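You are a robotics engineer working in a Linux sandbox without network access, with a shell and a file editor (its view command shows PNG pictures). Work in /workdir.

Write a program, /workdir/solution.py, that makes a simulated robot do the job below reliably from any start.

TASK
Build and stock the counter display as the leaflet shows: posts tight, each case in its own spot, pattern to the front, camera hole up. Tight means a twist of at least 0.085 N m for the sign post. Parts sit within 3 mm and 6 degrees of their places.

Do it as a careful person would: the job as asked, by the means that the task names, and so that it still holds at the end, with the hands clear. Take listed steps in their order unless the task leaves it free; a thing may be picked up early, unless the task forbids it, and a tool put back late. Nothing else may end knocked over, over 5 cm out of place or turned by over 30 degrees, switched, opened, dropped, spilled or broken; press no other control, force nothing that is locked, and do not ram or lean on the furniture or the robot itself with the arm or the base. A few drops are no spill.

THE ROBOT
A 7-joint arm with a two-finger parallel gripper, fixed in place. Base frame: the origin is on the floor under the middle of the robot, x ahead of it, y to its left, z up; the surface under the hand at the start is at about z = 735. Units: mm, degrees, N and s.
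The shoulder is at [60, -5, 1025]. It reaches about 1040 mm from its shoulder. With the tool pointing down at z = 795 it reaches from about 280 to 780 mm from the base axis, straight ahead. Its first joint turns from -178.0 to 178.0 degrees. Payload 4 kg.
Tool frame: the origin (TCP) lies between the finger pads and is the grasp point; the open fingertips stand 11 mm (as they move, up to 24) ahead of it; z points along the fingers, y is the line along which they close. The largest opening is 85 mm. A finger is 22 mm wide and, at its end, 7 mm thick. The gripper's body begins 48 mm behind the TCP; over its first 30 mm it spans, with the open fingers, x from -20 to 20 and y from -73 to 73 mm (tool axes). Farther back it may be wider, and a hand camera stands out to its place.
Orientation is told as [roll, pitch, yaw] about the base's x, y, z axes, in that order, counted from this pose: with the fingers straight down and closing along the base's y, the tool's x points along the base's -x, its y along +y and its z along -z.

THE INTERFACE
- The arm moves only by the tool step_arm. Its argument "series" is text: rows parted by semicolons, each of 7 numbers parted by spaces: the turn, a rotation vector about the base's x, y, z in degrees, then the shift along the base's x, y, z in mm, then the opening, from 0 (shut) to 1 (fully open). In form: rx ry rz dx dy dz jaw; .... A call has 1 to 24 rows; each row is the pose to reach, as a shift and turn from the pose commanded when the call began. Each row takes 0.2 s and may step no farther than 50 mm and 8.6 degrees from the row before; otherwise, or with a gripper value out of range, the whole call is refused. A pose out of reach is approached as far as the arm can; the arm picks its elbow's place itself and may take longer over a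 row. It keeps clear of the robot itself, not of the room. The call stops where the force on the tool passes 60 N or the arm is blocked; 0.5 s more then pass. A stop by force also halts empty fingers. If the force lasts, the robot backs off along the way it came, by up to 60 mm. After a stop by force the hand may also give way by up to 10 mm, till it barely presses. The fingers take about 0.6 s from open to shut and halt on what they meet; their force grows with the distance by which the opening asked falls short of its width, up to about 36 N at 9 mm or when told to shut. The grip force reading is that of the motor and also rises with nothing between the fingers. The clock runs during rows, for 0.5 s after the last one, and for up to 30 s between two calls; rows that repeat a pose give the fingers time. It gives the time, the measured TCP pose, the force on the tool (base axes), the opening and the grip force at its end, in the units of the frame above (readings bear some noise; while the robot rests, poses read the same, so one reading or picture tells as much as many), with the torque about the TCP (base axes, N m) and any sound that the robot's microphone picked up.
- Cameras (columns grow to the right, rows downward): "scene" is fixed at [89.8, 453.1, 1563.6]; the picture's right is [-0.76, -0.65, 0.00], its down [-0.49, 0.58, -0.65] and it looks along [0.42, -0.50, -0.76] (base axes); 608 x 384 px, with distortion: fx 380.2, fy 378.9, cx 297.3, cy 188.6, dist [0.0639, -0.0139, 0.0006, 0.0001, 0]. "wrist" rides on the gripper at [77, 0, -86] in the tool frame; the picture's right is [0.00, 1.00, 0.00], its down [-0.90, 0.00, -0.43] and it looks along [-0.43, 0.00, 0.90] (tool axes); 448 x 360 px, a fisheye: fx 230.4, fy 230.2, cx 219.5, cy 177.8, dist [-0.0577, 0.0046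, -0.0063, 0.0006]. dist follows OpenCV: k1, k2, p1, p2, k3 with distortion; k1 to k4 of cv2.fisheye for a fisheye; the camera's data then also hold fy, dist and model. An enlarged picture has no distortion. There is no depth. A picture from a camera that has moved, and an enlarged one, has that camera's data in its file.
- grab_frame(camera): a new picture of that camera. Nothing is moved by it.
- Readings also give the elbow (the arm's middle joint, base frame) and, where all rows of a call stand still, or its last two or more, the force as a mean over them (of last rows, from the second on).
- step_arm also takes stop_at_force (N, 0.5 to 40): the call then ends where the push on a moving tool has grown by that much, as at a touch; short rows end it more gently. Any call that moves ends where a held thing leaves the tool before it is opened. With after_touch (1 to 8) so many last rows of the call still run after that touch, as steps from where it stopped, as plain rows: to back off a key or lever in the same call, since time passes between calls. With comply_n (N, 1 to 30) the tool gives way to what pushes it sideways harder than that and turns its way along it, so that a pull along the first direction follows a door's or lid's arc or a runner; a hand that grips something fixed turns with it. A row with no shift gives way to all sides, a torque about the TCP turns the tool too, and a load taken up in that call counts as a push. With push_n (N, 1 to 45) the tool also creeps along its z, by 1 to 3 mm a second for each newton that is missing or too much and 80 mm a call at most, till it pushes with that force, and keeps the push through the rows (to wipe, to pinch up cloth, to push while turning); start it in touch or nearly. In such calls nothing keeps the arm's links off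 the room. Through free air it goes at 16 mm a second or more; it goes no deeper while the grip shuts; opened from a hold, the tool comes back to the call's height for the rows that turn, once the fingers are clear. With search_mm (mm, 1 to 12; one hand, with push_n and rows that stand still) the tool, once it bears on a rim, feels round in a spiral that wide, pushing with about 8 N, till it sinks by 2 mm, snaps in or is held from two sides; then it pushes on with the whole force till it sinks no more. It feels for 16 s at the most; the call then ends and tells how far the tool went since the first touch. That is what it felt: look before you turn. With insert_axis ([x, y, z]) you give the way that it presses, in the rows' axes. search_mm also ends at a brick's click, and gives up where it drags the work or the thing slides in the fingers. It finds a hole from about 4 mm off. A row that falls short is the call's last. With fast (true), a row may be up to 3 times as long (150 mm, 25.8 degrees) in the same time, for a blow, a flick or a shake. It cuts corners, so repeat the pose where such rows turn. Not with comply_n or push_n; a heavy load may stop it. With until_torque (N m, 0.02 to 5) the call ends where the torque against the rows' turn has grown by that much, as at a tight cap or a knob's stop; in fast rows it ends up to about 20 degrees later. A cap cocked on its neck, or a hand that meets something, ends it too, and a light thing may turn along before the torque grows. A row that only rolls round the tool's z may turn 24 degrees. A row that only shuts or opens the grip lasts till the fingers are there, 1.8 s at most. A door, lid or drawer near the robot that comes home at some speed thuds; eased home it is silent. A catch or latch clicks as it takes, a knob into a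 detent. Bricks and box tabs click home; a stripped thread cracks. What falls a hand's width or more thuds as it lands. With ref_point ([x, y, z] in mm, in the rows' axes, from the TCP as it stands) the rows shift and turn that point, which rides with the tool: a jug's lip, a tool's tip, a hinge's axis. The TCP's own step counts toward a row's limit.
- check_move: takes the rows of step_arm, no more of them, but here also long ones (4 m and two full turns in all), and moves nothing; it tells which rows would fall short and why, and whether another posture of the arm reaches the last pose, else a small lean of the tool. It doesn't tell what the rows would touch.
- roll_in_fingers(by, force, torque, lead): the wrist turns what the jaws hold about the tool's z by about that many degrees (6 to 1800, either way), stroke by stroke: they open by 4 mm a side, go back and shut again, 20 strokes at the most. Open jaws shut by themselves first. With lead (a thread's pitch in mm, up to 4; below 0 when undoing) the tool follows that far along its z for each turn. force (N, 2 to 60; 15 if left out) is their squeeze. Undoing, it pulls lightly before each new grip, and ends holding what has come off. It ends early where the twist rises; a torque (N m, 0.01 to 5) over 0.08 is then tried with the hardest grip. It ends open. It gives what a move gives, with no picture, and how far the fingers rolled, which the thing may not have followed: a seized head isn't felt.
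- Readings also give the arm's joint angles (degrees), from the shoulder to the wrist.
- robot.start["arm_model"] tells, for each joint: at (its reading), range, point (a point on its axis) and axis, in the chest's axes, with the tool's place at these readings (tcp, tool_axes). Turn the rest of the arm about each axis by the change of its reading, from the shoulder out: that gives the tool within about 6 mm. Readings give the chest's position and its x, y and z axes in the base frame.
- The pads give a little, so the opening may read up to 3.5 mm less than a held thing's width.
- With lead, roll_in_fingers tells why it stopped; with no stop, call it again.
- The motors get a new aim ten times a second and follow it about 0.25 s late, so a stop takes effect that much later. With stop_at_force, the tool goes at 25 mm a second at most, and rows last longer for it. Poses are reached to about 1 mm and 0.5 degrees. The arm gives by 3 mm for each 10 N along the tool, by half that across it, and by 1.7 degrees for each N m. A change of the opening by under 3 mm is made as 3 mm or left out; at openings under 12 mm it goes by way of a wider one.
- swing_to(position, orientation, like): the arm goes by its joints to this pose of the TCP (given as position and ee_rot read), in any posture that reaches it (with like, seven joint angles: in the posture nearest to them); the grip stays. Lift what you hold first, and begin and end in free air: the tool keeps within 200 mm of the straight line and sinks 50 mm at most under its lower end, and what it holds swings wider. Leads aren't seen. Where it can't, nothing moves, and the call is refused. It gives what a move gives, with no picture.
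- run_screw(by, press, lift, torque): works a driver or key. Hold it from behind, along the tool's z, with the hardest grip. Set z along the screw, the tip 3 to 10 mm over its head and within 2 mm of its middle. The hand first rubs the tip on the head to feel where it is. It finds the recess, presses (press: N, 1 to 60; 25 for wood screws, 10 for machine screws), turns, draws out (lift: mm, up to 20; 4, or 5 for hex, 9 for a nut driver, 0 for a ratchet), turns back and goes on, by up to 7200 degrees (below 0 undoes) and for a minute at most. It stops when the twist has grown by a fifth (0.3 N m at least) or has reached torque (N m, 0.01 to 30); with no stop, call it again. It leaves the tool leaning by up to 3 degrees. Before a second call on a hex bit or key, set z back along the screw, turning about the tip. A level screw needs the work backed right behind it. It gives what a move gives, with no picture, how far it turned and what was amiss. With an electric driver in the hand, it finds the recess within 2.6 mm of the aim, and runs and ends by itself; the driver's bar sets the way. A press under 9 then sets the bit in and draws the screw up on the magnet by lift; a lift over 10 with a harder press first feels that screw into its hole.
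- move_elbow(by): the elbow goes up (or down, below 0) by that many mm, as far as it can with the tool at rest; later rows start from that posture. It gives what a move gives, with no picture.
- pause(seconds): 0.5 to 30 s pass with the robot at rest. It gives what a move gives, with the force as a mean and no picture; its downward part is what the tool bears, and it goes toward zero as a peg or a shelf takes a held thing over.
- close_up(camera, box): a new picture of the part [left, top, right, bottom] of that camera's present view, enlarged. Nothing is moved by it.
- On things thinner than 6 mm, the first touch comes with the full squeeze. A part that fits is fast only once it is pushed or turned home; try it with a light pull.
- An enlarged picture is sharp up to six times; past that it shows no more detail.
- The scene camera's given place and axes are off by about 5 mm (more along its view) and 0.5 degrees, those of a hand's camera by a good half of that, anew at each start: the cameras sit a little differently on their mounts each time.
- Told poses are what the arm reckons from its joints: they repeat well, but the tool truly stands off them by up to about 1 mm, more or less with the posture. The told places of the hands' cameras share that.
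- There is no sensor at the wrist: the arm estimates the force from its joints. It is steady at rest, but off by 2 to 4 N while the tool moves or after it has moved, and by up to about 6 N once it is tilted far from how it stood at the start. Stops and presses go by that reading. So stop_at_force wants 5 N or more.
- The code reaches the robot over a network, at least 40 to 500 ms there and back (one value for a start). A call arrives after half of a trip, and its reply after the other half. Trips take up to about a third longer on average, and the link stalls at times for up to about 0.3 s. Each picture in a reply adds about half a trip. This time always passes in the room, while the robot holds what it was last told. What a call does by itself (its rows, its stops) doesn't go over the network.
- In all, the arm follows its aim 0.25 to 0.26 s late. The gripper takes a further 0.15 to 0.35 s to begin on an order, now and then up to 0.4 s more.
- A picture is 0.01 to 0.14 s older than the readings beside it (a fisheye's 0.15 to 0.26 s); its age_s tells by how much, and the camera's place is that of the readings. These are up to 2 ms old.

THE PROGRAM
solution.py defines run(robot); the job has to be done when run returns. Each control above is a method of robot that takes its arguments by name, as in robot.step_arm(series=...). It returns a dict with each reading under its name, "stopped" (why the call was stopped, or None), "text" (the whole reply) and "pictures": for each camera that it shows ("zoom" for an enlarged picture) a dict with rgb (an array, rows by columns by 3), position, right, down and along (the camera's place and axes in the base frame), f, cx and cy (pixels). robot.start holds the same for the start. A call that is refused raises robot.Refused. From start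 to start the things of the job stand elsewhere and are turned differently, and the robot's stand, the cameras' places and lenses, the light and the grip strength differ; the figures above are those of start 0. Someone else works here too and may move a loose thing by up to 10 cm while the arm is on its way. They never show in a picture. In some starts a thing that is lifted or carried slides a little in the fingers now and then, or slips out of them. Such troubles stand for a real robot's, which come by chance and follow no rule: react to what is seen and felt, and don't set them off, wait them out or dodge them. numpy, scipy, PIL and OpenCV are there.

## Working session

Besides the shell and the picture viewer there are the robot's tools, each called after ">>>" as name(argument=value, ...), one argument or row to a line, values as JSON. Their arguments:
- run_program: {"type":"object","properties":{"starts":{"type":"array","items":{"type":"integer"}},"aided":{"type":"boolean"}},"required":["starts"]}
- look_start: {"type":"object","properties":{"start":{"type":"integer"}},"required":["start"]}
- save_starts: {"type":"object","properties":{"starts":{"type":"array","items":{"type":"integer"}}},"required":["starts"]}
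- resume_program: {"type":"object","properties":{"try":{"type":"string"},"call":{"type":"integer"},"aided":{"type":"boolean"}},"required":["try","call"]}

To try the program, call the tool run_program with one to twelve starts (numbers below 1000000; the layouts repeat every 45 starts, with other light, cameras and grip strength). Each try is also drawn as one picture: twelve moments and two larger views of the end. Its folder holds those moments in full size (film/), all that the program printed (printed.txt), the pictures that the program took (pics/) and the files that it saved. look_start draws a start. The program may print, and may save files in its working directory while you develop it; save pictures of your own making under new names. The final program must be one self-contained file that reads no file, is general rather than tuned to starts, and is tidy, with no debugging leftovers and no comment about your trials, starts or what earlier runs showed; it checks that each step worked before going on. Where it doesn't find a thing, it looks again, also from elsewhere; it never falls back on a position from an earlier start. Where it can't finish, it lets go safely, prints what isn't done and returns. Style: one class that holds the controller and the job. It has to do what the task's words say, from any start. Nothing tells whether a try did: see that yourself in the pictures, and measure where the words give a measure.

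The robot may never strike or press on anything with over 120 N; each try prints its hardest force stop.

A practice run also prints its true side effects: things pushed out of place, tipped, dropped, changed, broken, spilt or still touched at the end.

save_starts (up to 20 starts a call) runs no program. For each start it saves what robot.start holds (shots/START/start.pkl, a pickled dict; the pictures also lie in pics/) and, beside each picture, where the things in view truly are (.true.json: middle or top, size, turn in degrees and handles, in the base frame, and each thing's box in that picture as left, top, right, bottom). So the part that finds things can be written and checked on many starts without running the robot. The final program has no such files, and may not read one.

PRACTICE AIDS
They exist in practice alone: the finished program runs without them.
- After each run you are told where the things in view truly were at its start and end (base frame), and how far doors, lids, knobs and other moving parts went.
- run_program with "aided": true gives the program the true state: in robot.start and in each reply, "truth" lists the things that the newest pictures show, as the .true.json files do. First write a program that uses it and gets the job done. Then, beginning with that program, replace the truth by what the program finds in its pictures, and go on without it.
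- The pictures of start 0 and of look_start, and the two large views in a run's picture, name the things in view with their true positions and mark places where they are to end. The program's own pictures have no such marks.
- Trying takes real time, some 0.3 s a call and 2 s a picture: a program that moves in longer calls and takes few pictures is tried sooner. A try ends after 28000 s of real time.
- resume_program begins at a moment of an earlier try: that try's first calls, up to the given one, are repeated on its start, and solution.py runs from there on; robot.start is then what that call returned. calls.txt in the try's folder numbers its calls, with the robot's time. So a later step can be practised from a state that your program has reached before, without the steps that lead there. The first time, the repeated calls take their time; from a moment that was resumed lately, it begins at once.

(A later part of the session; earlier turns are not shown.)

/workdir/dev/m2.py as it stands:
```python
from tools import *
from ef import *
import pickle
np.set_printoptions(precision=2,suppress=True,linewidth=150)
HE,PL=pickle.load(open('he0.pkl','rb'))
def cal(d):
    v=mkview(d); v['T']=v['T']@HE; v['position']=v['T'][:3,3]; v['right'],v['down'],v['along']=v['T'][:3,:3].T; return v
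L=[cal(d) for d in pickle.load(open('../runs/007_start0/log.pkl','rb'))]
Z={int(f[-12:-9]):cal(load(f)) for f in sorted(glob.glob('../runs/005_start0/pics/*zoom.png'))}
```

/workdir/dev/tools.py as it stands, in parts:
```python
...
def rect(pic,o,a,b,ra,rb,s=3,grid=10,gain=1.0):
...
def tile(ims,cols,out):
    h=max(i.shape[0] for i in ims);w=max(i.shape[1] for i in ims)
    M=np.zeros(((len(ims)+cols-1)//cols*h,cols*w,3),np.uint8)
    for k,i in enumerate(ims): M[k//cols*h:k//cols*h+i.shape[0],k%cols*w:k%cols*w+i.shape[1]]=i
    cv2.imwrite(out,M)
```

View /workdir/tmp/a.png

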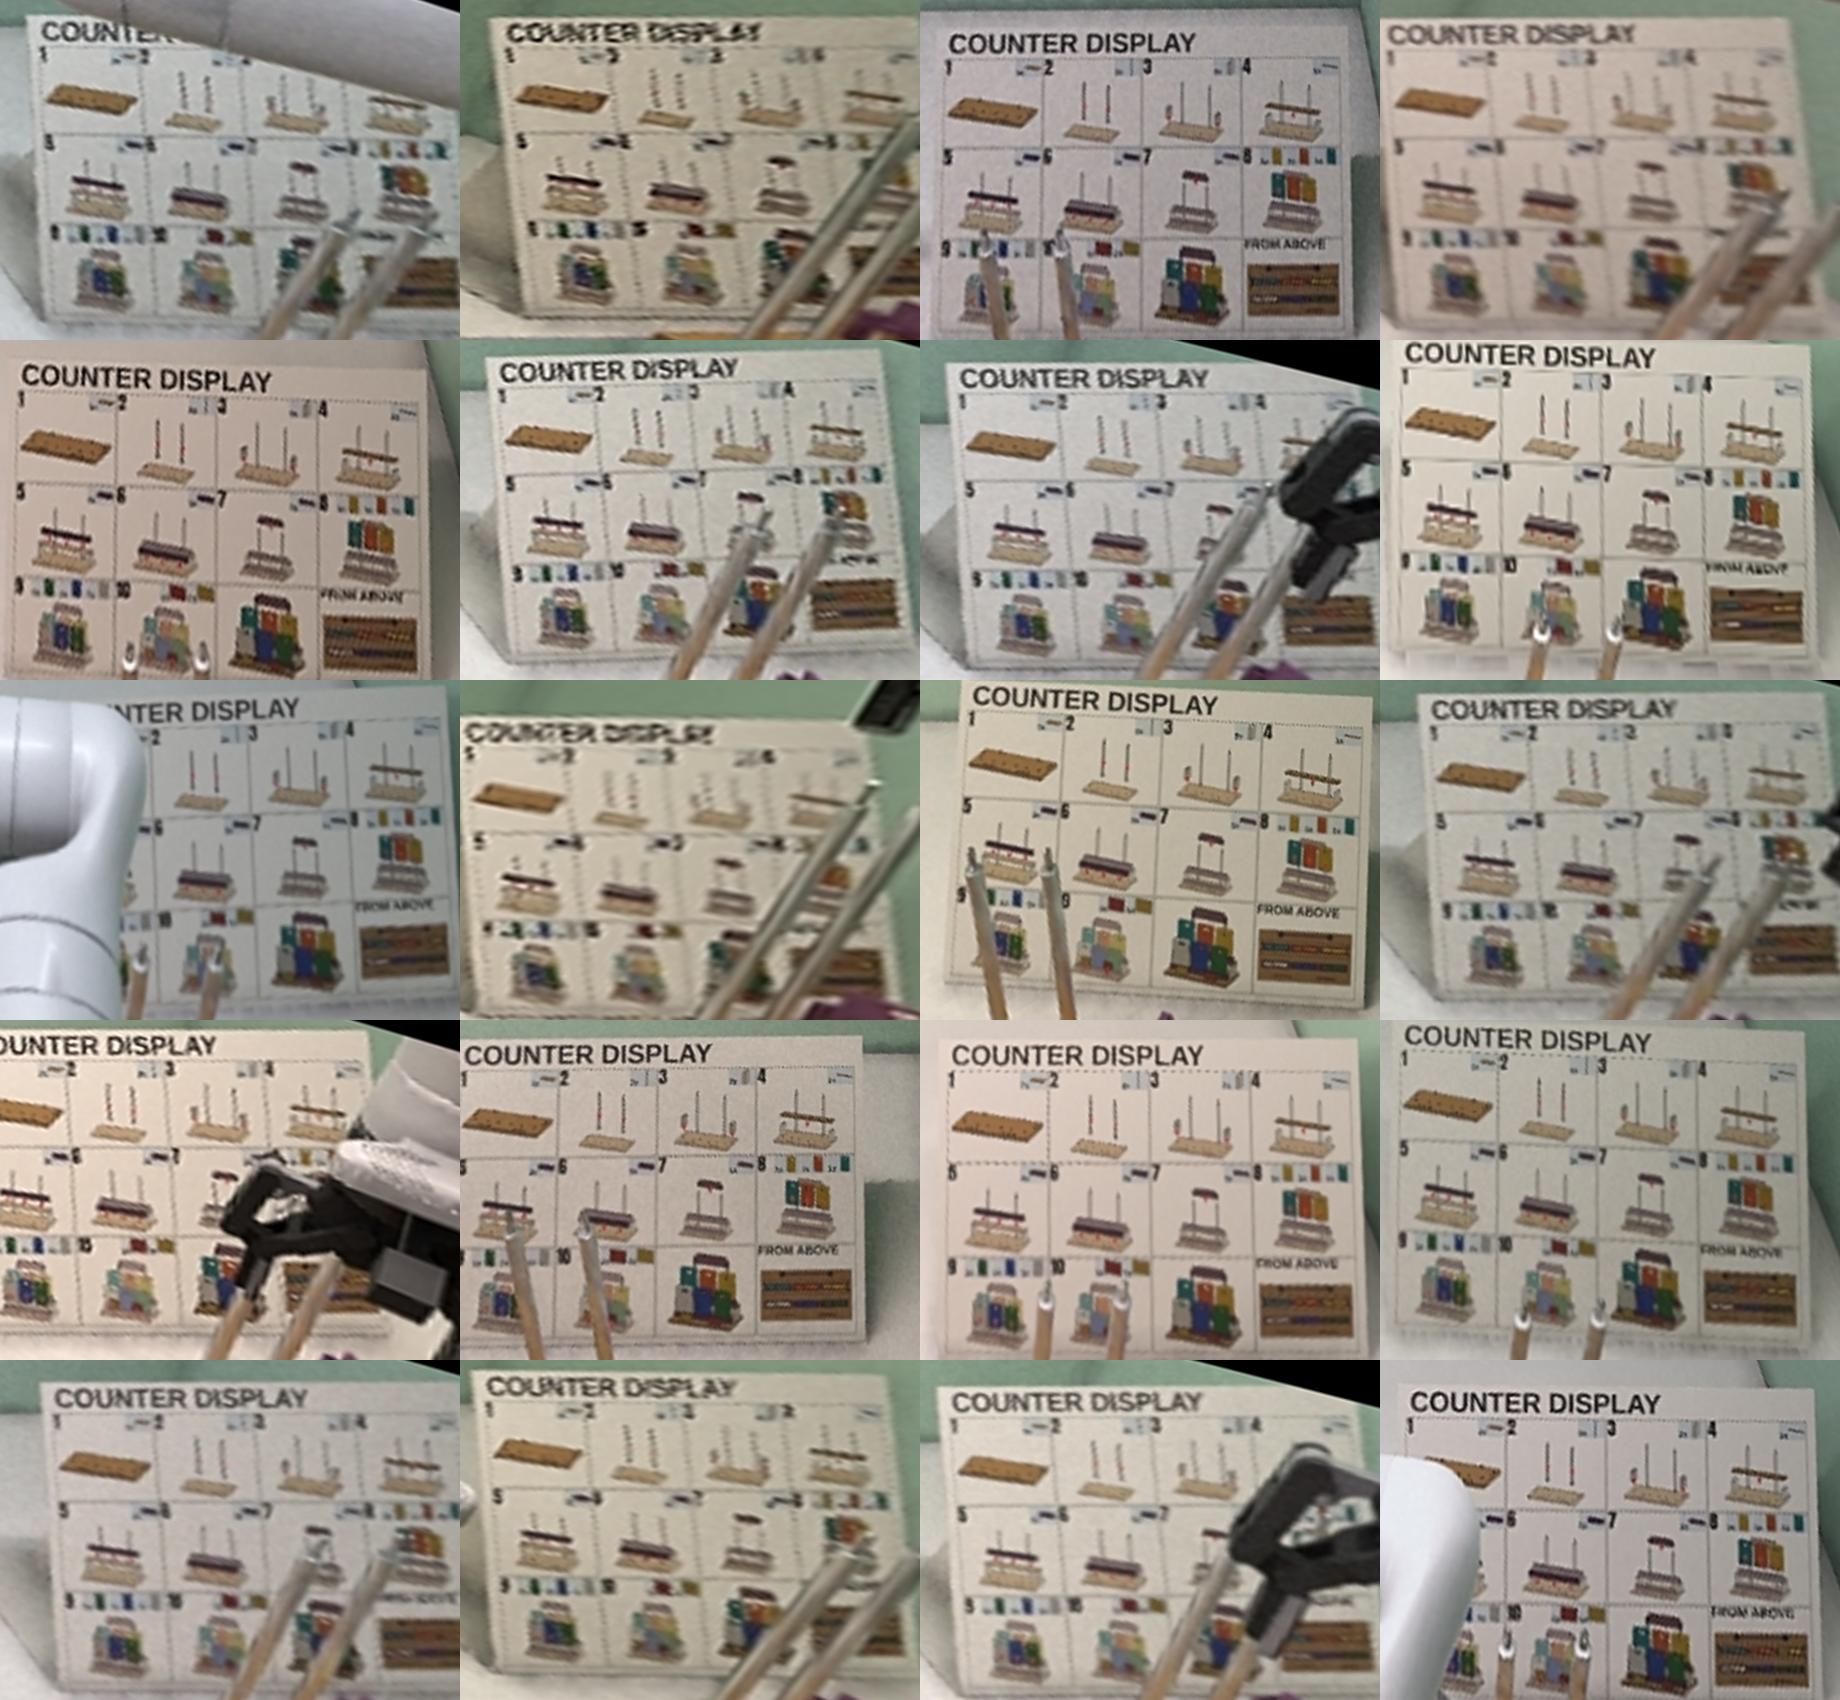

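```bash
cd /workdir/dev; cat > m5.py <<'E'
from m2 import *
def onz(v,u,w,z):
    d=v['T'][:3,:3]@np.array([(u-v['cx'])/v['f'],(w-v['cy'])/v['f'],1]);c=v['T'][:3,3];return c+d*(z-c[2])/d[2]
print('table right edge',onz(L[16],200,381,735),'mat',onz(L[16],100,336,741), 'mat back',onz(L[0],100,117,741),'mat front',onz(Z[42],200,91,741),'table front',onz(Z[42],200,37,735),'mat left', onz(L[25],98,91,741))
for z in (762,767,772): print('rack',z,onz(L[25],130,143,z),onz(L[25],321,143,z),onz(L[21],200,409,z),onz(L[21],395,408,z),onz(Z[49],181,200,z),onz(Z[49],419,200,z))
ims=[rect(L[25],[553+6,280,747],[0,1,0],[0,0,-1],(-60,60),(-160,10),s=6),
rect(L[23],[303+6,280,747],[0,1,0],[0,0,-1],(-60,60),(-160,10),s=6),
rect(L[22],[353,280,896],[1,0,0],[0,1,0],(-20,20),(-50,50),s=10,grid=5)]
tile(ims,3,'../tmp/a.png')
E
python3 m5.py; cd ..; python3 -c "
import cv2
i=cv2.imread('runs/006_start1/film/11_39s.png') if 0 else None
"; ls runs/006_start1/film
```

```text
table right edge [ 449.62 -695.89  735.  ] mat [ 309.92 -543.13  741.  ] mat back [599.86  14.43 741.  ] mat front [260.24 125.66 741.  ] table front [245.81 126.04 735.  ] mat left [600.17 353.09 741.  ]
rack 762 [574.3  333.32 762.  ] [573.76 225.28 762.  ] [364.8  226.52 762.  ] [285.15 226.31 762.  ] [285.41 225.55 762.  ] [285.67 335.09 762.  ]
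rack 767 [575.2  332.46 767.  ] [574.66 226.1  767.  ] [364.54 222.74 767.  ] [286.67 222.54 767.  ] [285.43 227.2  767.  ] [285.69 335.   767.  ]
rack 772 [576.09 331.61 772.  ] [575.56 226.91 772.  ] [364.28 218.96 772.  ] [288.2  218.76 772.  ] [285.46 228.85 772.  ] [285.71 334.92 772.  ]
00_0s.png
01_8s.png
02_8s.png
03_13s.png
04_19s.png
05_19s.png
06_25s.png
07_25s.png
08_31s.png
09_36s.png
10_36s.png
11_39s.png
```

View /workdir/tmp/a.png

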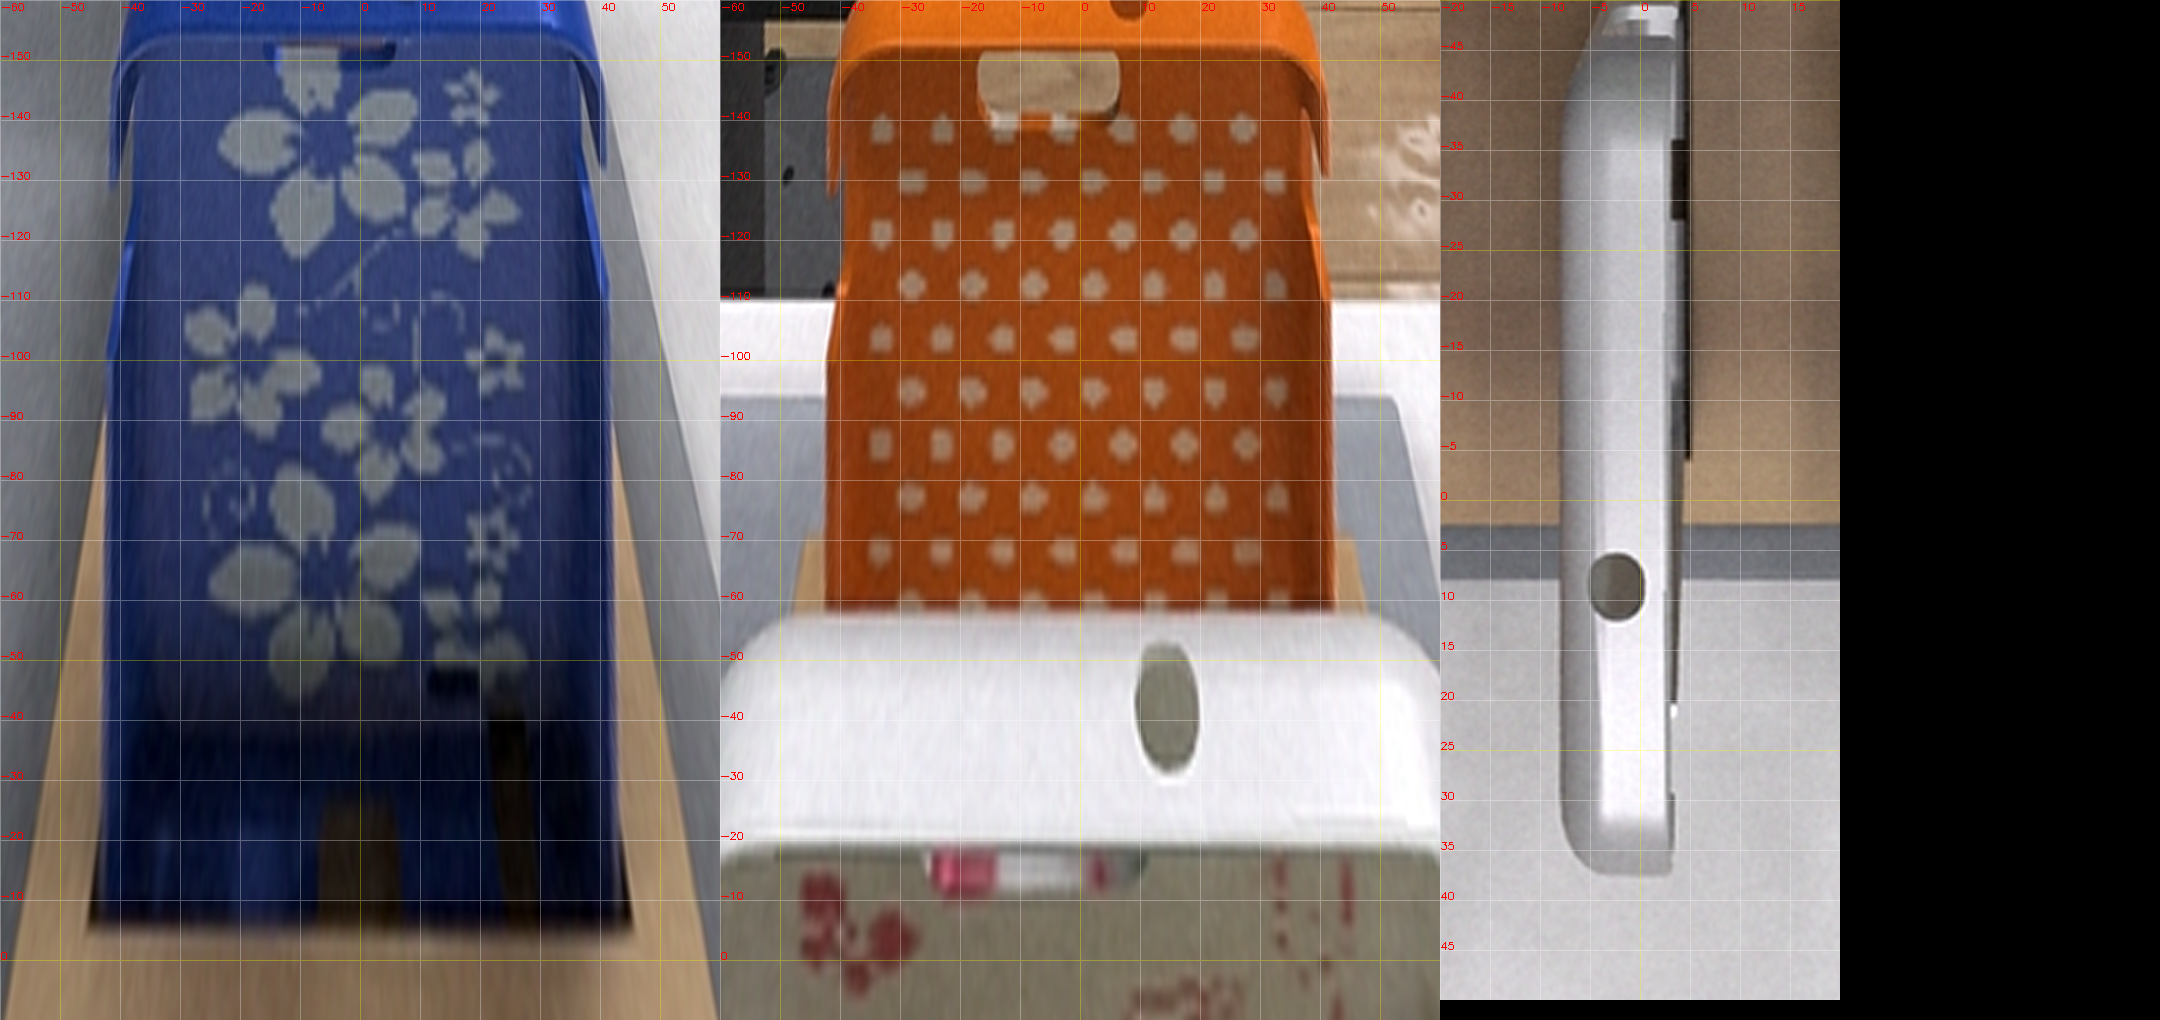

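```bash
cd /workdir; ls -la . dev runs tmp | head -120; cat dev/ex.py; cat dev/ef.py
```

```text
.:
total 36
drwxr-xr-x  8 agent agent 4096 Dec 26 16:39 .
drwxr-xr-x 22 root  root  4096 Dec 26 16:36 ..
drwxr-xr-x  3 agent agent 4096 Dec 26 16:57 dev
drwxr-xr-x  2 agent agent 4096 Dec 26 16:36 pics
drwxr-xr-x  8 agent agent 4096 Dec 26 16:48 runs
drwxr-xr-x 22 agent agent 4096 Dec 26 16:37 shots
-rw-r--r--  1 agent agent 2884 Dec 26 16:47 solution.py
drwxr-xr-x  3 agent agent 4096 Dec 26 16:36 start0
drwxr-xr-x  2 agent agent 4096 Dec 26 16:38 tmp

dev:
total 52
drwxr-xr-x 3 agent agent 4096 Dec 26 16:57 .
drwxr-xr-x 8 agent agent 4096 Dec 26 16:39 ..
drwxr-xr-x 2 agent agent 4096 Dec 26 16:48 __pycache__
-rw-r--r-- 1 agent agent 3358 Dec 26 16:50 ef.py
-rw-r--r-- 1 agent agent 1736 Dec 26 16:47 ex.py
-rw-r--r-- 1 agent agent  440 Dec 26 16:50 he0.pkl
-rw-r--r-- 1 agent agent 1472 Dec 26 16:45 kin.py
-rw-r--r-- 1 agent agent 1542 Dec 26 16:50 m1.py
-rw-r--r-- 1 agent agent  454 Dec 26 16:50 m2.py
-rw-r--r-- 1 agent agent 1454 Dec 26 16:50 m3.py
-rw-r--r-- 1 agent agent 1649 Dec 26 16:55 m4.py
-rw-r--r-- 1 agent agent  771 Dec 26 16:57 m5.py
-rw-r--r-- 1 agent agent 1665 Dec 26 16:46 tools.py

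runs:
total 32
drwxr-xr-x 8 agent agent 4096 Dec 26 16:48 .
drwxr-xr-x 8 agent agent 4096 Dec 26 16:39 ..
drwxr-xr-x 3 agent agent 4096 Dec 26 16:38 002_start1
drwxr-xr-x 4 agent agent 4096 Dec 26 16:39 003_start9
drwxr-xr-x 4 agent agent 4096 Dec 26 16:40 004_start9
drwxr-xr-x 4 agent agent 4096 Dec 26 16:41 005_start0
drwxr-xr-x 4 agent agent 4096 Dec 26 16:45 006_start1
drwxr-xr-x 4 agent agent 4096 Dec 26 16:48 007_start0

tmp:
total 3464
drwxr-xr-x 2 agent agent    4096 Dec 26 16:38 .
drwxr-xr-x 8 agent agent    4096 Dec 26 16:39 ..
-rw-r--r-- 1 agent agent 2272141 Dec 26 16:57 a.png
-rw-r--r-- 1 agent agent 1261494 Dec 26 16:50 b.png
-rw-r--r-- 1 agent agent     671 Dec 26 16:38 mont.py
import numpy as np, os, sys, pickle, cv2
from scipy.spatial.transform import Rotation as Rot
R0=np.diag([-1.,1,-1])
def Rof(e): return Rot.from_euler('xyz',e,degrees=True).as_matrix()@R0
def proj(pic,P):
    P=np.atleast_2d(P)-pic['position']
    c=np.c_[P@pic['right'],P@pic['down'],P@pic['along']]
    r=np.hypot(c[:,0],c[:,1])+1e-9
    if pic.get('model')=='fisheye':
        t=np.arctan2(r,c[:,2]);k=pic['dist']
        s=t*(1+k[0]*t**2+k[1]*t**4+k[2]*t**6+k[3]*t**8)/r
    elif pic.get('model')=='radial':
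        k=pic['dist'];q=(r/c[:,2])**2
        s=(1+k[0]*q+k[1]*q*q)/c[:,2]
    else: s=1/c[:,2]
    return np.c_[pic['cx']+pic['f']*s*c[:,0],pic['cy']+pic.get('fy',pic['f'])*s*c[:,1]]
class C:
    def __init__(s,robot):
        s.r=robot; s.last=robot.start; s.p=np.array(s.last['position']); s.R=Rof(s.last['ee_rot']); s.jaw=1.; s.w=None
    def go(s,p,R=None,jaw=None,**k):
        p=np.array(p,float); R=s.R if R is None else R
        if jaw is not None: s.jaw=jaw
        rv=Rot.from_matrix(R@s.R.T).as_rotvec(degrees=True); d=p-s.p
        n=int(max(1,np.ceil(np.linalg.norm(d)/40),np.ceil(np.linalg.norm(rv)/8)))
        rows=[np.r_[rv*i/n,d*i/n,s.jaw] for i in range(1,n+1)]
        s.last=s.r.step_arm(series=';'.join(' '.join('%.3f'%v for v in r) for r in rows),**k)
        s.p,s.R=p,R
        print(p,s.last['position'],s.last['ee_rot'],s.last['stopped'],s.last['joint angles'])
    def grab(s):
        s.w=s.r.grab_frame(camera='wrist')['pictures']['wrist']; return s.w
    def zoom(s,P,half):
        u,v=proj(s.w,P)[0]
        return s.r.close_up(camera='wrist',box=[int(u-half),int(v-half),int(u+half),int(v+half)])['pictures']['zoom']
def eul(R): return Rot.from_matrix(R@R0.T).as_euler('xyz',degrees=True)
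import numpy as np, cv2
from scipy.spatial.transform import Rotation as Rot
def pose(p=(0,0,0),rv=(0,0,0)):
    T=np.eye(4); T[:3,:3]=Rot.from_rotvec(rv,degrees=True).as_matrix(); T[:3,3]=p; return T
def app(T,P): return P@T[:3,:3].T+T[:3,3]
inv=np.linalg.inv
def mkview(d):
    T=np.eye(4); M=np.c_[d['right'],d['down'],d['along']]; u,_,vt=np.linalg.svd(M); T[:3,:3]=u@vt; T[:3,3]=d['position']
    v=dict(d); v['T']=T; v['img']=cv2.GaussianBlur(d['rgb'].astype(np.float32),(0,0),0.7); return v
def pix(v,C): return np.stack([v['cx']+v['f']*C[...,0]/C[...,2],v['cy']+v['f']*C[...,1]/C[...,2]],-1)
def line(a,b,step=4,m=1.0):
    a,b=np.array(a,float),np.array(b,float); L=np.linalg.norm(b-a); t=(b-a)/L
    s=np.linspace(m,L-m,max(2,int(L/step))) if L>2*m+.5 else np.array([L/2])
    return np.c_[a+s[:,None]*t,np.tile(t,(len(s),1))]
def loop(x,y,z,cx=0,cy=0,step=4,m=1.0):
    c=[(cx-x,cy-y,z),(cx+x,cy-y,z),(cx+x,cy+y,z),(cx-x,cy+y,z)]
    return np.vstack([line(c[i-1],c[i],step,m) for i in range(4)])
def circ(x,y,z,r,n=12):
    a=np.arange(n)*2*np.pi/n; return np.c_[x+r*np.cos(a),y+r*np.sin(a),np.full(n,z),-np.sin(a),np.cos(a),np.zeros(n)]
def match(v,uv,nrm,r,thr=3.0):
    s=np.arange(-r-1.5,r+1.51,0.5); tan=np.c_[-nrm[:,1],nrm[:,0]]
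    prof=0
    for o in (-1,0,1):
        g=(uv[:,None]+o*tan[:,None]+s[None,:,None]*nrm[:,None]).astype(np.float32)
        prof=prof+cv2.remap(v['img'],g[...,0],g[...,1],cv2.INTER_CUBIC,borderMode=cv2.BORDER_REPLICATE)/3
    g=np.linalg.norm(prof[:,4:]-prof[:,:-4],axis=2)/2; s=s[2:-2]
    pk=(g[:,1:-1]>=g[:,:-2])&(g[:,1:-1]>g[:,2:])&(g[:,1:-1]>thr)
    sc=pk*np.sqrt(g[:,1:-1])*np.exp(-0.5*(s[1:-1]/r)**2*2)
    k=sc.argmax(1)+1; i=np.arange(len(k)); a,b,c=g[i,k-1],g[i,k],g[i,k+1]
    d=s[k]+0.25*(a-c)/np.minimum(a-2*b+c,-1e-6)
    h,w=v['img'].shape[:2]
    ok=(sc.max(1)>0)&(uv[:,0]>r+2)&(uv[:,0]<w-r-3)&(uv[:,1]>r+2)&(uv[:,1]<h-r-3)
    return np.where(ok,d,0),ok,b
def align(views,f,x,sd,radii=(6,4,3,2,2,1.5),verbose=False):
    """f(x,i)-> camera-frame samples Nx6"""
    x=np.array(x,float); x0=x.copy(); sd=np.array(sd,float)
    for r in radii:
        obs=[]
        for i,v in enumerate(views):
            S=f(x,i); uv=pix(v,S[:,:3]); t=pix(v,S[:,:3]+0.05*S[:,3:])-uv; t/=np.linalg.norm(t,axis=1)[:,None]+1e-12
            n=np.c_[t[:,1],-t[:,0]]; d,ok,g=match(v,uv,n,r); obs.append((uv+d[:,None]*n,n,ok,g))
        def res(x): return np.concatenate([((pix(v,f(x,i)[:,:3])-o[0])*o[1]).sum(1)[o[2]] for i,(v,o) in enumerate(zip(views,obs))])
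        e=res(x); J=np.stack([(res(x+0.01*np.eye(len(x))[k])-e)/0.01 for k in range(len(x))],1); dx=np.zeros(len(x))
        for it in range(5):
            ee=e+J@dx; w=1/(1+(ee/(r/4))**2)**(1 if it<2 else 2)
            H=J.T@(J*w[:,None])+np.diag(1/sd**2); dx=-np.linalg.solve(H,J.T@(w*e)+(x-x0)/sd**2)
        x=x+dx
    e=res(x)
    if verbose: print('n',len(e),'of',sum(len(o[2]) for o in obs),'med',np.median(np.abs(e)).round(3),'inl',(np.abs(e)<0.7).mean().round(2))
    return x,np.sqrt(np.diag(np.linalg.inv(H)))
def tr(T,S): return np.c_[app(T,S[:,:3]),S[:,3:]@T[:3,:3].T]
def draw(v,S,s=2):
    im=cv2.resize(v['rgb'][:,:,::-1],None,fx=s,fy=s,interpolation=cv2.INTER_CUBIC)
    for u in pix(v,S[:,:3]):
        if np.abs(u).max()<5000: cv2.circle(im,tuple(int(round(((a+.5)*s-.5)*16)) for a in u),12,(0,255,0),-1,cv2.LINE_AA,4)
    return im
```

```bash
cd /workdir; cat dev/kin.py dev/tools.py dev/m1.py dev/m2.py tmp/mont.py; cat solution.py
```

```text
import numpy as np
from scipy.spatial.transform import Rotation as Rot
def rv2m(v): return Rot.from_rotvec(v).as_matrix()
class Kin:
    def __init__(s,start):
        m=start['arm_model']; s.at=np.array(m['at']); s.rng=np.array(m['range'])
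        A=np.array(start['chest axes']).T; o=np.array(start['chest position'])
        s.pt=np.array(m['point'])@A.T+o; s.ax=np.array(m['axis'])@A.T; s.ax/=np.linalg.norm(s.ax,axis=1)[:,None]
        s.tcp=A@np.array(m['tcp'])+o; s.R=A@np.array(m['tool_axes']).T
    def fk(s,q):
        R=np.eye(3);t=np.zeros(3);P=[];A=[]
        Ms=Rot.from_rotvec(s.ax*np.radians(q-s.at)[:,None]).as_matrix()
        for i in range(7):
            P.append(R@s.pt[i]+t);A.append(R@s.ax[i])
            t=t+R@(s.pt[i]-Ms[i]@s.pt[i]);R=R@Ms[i]
        return R@s.tcp+t,R@s.R,np.array(P),np.array(A)
    def ik(s,p,R,q0=None):
        w=p-R[:,2]*309; az=np.degrees(np.arctan2(w[1],w[0]-60))
        if q0 is None:
            phi=(np.degrees(np.arctan2(R[1,0],R[0,0]))-az+180)%360-180
            q=np.array([az,20,0,90,0,70,phi])
        else: q=np.array(q0,float)
        for it in range(60):
            x,M,P,A=s.fk(q)
            e=np.r_[(p-x)/300,Rot.from_matrix(R@M.T).as_rotvec()]
            J=np.vstack([np.cross(A,x-P).T/300,A.T]); J[:,2]=0
            d=np.linalg.solve(J.T@J+1e-5*np.eye(7),J.T@e); d*=min(1,0.4/max(1e-9,np.abs(d).max()))
            q=q+np.degrees(d)
            if np.abs(e).max()<1e-4: return q
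        return None
import json,cv2,numpy as np,glob
from ex import proj,Rof
def load(f):
    d=json.load(open(f[:-4]+'.json'))
    for k in ('position','right','down','along'): d[k]=np.array(d[k])
    d['rgb']=cv2.imread(f)[:,:,::-1].copy(); d['file']=f
    return d
def rect(pic,o,a,b,ra,rb,s=3,grid=10,gain=1.0):
    A,B=np.meshgrid(np.arange(ra[0],ra[1],1/s),np.arange(rb[0],rb[1],1/s))
    P=np.array(o)+A.reshape(-1,1)*np.array(a)+B.reshape(-1,1)*np.array(b)
    uv=proj(pic,P).astype(np.float32).reshape(A.shape+(2,))
    im=cv2.remap(pic['rgb'][:,:,::-1].copy(),uv[...,0],uv[...,1],cv2.INTER_CUBIC)
    im=np.clip(im*gain,0,255).astype(np.uint8)
    if grid:
        ov=im.copy()
        for x in np.arange(np.ceil(ra[0]/grid)*grid,ra[1],grid):
            X=int(round((x-ra[0])*s)); cv2.line(ov,(X,0),(X,im.shape[0]),(0,255,255) if x%(5*grid)==0 else (255,255,255),1)
        for y in np.arange(np.ceil(rb[0]/grid)*grid,rb[1],grid):
            Y=int(round((y-rb[0])*s)); cv2.line(ov,(0,Y),(im.shape[1],Y),(0,255,255) if y%(5*grid)==0 else (255,255,255),1)
        im=cv2.addWeighted(im,0.7,ov,0.3,0)
        st=grid*(1 if grid*s>=32 else 2)
        for x in np.arange(np.ceil(ra[0]/st)*st,ra[1],st): cv2.putText(im,'%g'%x,(int((x-ra[0])*s)+1,10),0,0.35,(0,0,255),1)
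        for y in np.arange(np.ceil(rb[0]/st)*st,rb[1],st): cv2.putText(im,'%g'%y,(0,int((y-rb[0])*s)-1),0,0.35,(0,0,255),1)
    return im
def tile(ims,cols,out):
    h=max(i.shape[0] for i in ims);w=max(i.shape[1] for i in ims)
    M=np.zeros(((len(ims)+cols-1)//cols*h,cols*w,3),np.uint8)
    for k,i in enumerate(ims): M[k//cols*h:k//cols*h+i.shape[0],k%cols*w:k%cols*w+i.shape[1]]=i
    cv2.imwrite(out,M)
from tools import *
from ef import *
import pickle
np.set_printoptions(precision=3,suppress=True,linewidth=150)
L=[mkview(d) for d in pickle.load(open('../runs/007_start0/log.pkl','rb'))]
V=[L[i] for i in (0,1,2,3,4,5,6,11)]
S=np.vstack([loop(160,85,0,step=6),loop(30.5,1.9,0,75,-68),loop(30.5,1.9,0,-75,-68)])
P0=pose([475,-95,757],[0,0,-90])
def f(x,i,V=V): return tr(inv(V[i]['T']@pose(x[:3],x[3:6]))@P0@pose(x[6:9],x[9:12]),S)
x,sd=align(V,f,np.zeros(12),[5,5,5,1,1,1,5,5,5,.3,.3,2],radii=(12,10,8,6,4,3,2,2,1.5),verbose=True); print(x,sd)
V7=V[:7]
x7,sd=align(V7,f,x,[5,5,5,1,1,1,5,5,5,.3,.3,2],verbose=True); print(x7,sd)
HE=pose(x[:3],x[3:6]); PL=P0@pose(x[6:9],x[9:12])
for i in range(8):
    g=lambda y,k: tr(inv(V[i]['T']@HE)@PL@pose(y[:3],y[3:]),S)
    print(i,align([V[i]],g,np.zeros(6),[3,3,3,1,1,1],radii=(3,2,2,1.5),verbose=True)[0],align([V[i]],g,np.zeros(6),[3,3,3,1e-4,1e-4,1],radii=(3,2,2,1.5))[0])
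pickle.dump((HE,PL),open('he0.pkl','wb'))
# dims
for (px,py,pz,r) in [(28,-30,7,2),(73,-30,7,2),(129,-30,7,2),(151,15,7,2),(151,41,7,2),(85,72,14,2.3)]:
  for sg in (1,-1):
    g=lambda y,i: tr(inv(V[i]['T']@HE)@PL,circ(y[0],y[1],y[2],y[3]))
    print(align(V,g,[px*sg,py,pz,r],[2,2,2,1],radii=(2,2,1.5,1.5,1))[0])
for sg in (1,-1):
    g=lambda y,i: tr(inv(V[i]['T']@HE)@PL,np.vstack([line((y[0]-y[2],y[1]+s*y[3],0),(y[0]+y[2],y[1]+s*y[3],0),step=4.4,m=2) for s in (1,-1)]+[line((y[0]+s*y[2],y[1]-1,0),(y[0]+s*y[2],y[1]+1,0)) for s in (1,-1)]))
    print(align(V,g,[75*sg,-68,30.5,1.9],[2,2,2,1],radii=(2,2,1.5,1.5,1))[0])
from tools import *
from ef import *
import pickle
np.set_printoptions(precision=2,suppress=True,linewidth=150)
HE,PL=pickle.load(open('he0.pkl','rb'))
def cal(d):
    v=mkview(d); v['T']=v['T']@HE; v['position']=v['T'][:3,3]; v['right'],v['down'],v['along']=v['T'][:3,:3].T; return v
L=[cal(d) for d in pickle.load(open('../runs/007_start0/log.pkl','rb'))]
Z={int(f[-12:-9]):cal(load(f)) for f in sorted(glob.glob('../runs/005_start0/pics/*zoom.png'))}
import sys,cv2,numpy as np
def mont(files,out,cols=3,scale=1.0):
    ims=[cv2.imread(f) for f in files]
    h=max(i.shape[0] for i in ims);w=max(i.shape[1] for i in ims)
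    rows=(len(ims)+cols-1)//cols
    M=np.zeros((rows*h,cols*w,3),np.uint8)
    for k,i in enumerate(ims):
        i=i.copy()
        cv2.putText(i,files[k][-32:],(4,14),0,0.45,(0,255,255),1)
        M[k//cols*h:k//cols*h+i.shape[0],k%cols*w:k%cols*w+i.shape[1]]=i
    if scale!=1: M=cv2.resize(M,None,fx=scale,fy=scale,interpolation=cv2.INTER_AREA if scale<1 else cv2.INTER_CUBIC)
    cv2.imwrite(out,M)
if __name__=='__main__':
    mont(sys.argv[4:],sys.argv[1],int(sys.argv[2]),float(sys.argv[3]))
import sys,time; sys.path.insert(0,'/workdir/dev')
from ex import *
from kin import *
def run(robot):
    c=C(robot); K=Kin(robot.start); log=[]
    def swing(p,R):
        p=np.array(p,float); q=K.ik(p,R); print('ik',np.round(q,1))
        r=robot.swing_to(position=list(map(float,p)),orientation=list(map(float,eul(R))),like=list(map(float,q)))
        c.p=p;c.R=R;c.last=r
    w=robot.start['pictures']['wrist']
    def z(tag,P=None,half=40,box=None):
        if box is None:
            p=np.array(c.last['position']);R=Rof(c.last['ee_rot'])
            pic=dict(w,position=p+R@[77,0,-86],right=R@[0,1,0],down=R@[-.903,0,-.43],along=R@[-.43,0,.903])
            u,v=proj(pic,P)[0]; box=[int(u-half),int(v-half),int(u+half),int(v+half)]
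        try: r=robot.close_up(camera='wrist',box=box)
        except robot.Refused as e: print(tag,box,e); return
        d=r['pictures']['zoom']; d['tag']=tag; d['last']={k:v for k,v in c.last.items() if k!='pictures'}; log.append(d)
    def go(p,R=None,**k): c.go(p,R,**k); c.go(p)
    swing([440,-60,1100],Rof([0,0,180]))
    for yaw in (180,90,45,135,225,315,270):
        go([475,-95,960],Rof([0,0,yaw])); z('pl',[475,-95,757],120)
    go([475,-95,960],Rof([0,0,180]))
    for w_ in (85,46,24,0):
        c.go(c.p,jaw=w_/85); c.go(c.p); z('fing',box=[105,130,335,360] if w_==85 else [160,190,280,310])
    c.go(c.p,jaw=1)
    for v in (-215,-95,25):
      for x in (360,430):
        go([x,v,850],Rof([0,0,180])); z('plc',[x+65,v,757],110)
    go([430,-95,1000],Rof([0,0,180]))
    go([430,-95,1000],Rof([25,0,180])); z('pl',[475,-95,757],120)
    go([430,-95,1000],Rof([-25,0,180])); z('pl',[475,-95,757],120)
    go([430,-95,1000],Rof([0,25,180])); z('pl',[475,-95,757],120)
    # posts, tray, sign from the side
    go([450,-100,1080],Rof([0,0,180])); go([450,-100,1080],Rof([0,0,270]))
    R=Rof([-35,0,0])@R0.T@Rof([0,0,270])
    go([480,-210,1020],R)
    z('post',[545,-340,1000],45); z('post',[545,-340,770],40); z('post',[545,-340,880],90); z('sign',[485,-450,780],70);z('tray',[485,-390,757],100)
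    go([470,-100,1080],Rof([0,0,270])); go([420,-330,1100],Rof([0,0,180])); z('tray',[485,-390,757],100); z('post',[545,-340,1000],45); z('post',[545,-340,770],40)
    go([400,-400,1080],Rof([0,0,135])); z('tray',[485,-390,757],100); z('post',[545,-340,1000],45); z('post',[545,-340,770],40)
    go([400,-100,1100],Rof([0,0,180]))
    go([400,-100,1100],Rof([0,0,90]))
    go([400,130,900],Rof([0,0,90])); z('holder',[405,145,760],70)
    go([355,130,900],Rof([0,0,90])); z('holder',[355,145,760],70); z('case',[303,280,820],100)
    go([355,130,1000],Rof([0,0,90]))
    go([355,280,1000],Rof([0,0,90])); z('case',[353,280,890],70)
    go([355,280,1000],Rof([0,0,180])); z('case',[353,280,870],80);z('case',[353,280,760],40)
    go([560,280,1000],Rof([0,0,180])); z('case',[553,280,850],80)
    pickle.dump(log,open('log.pkl','wb'))
```

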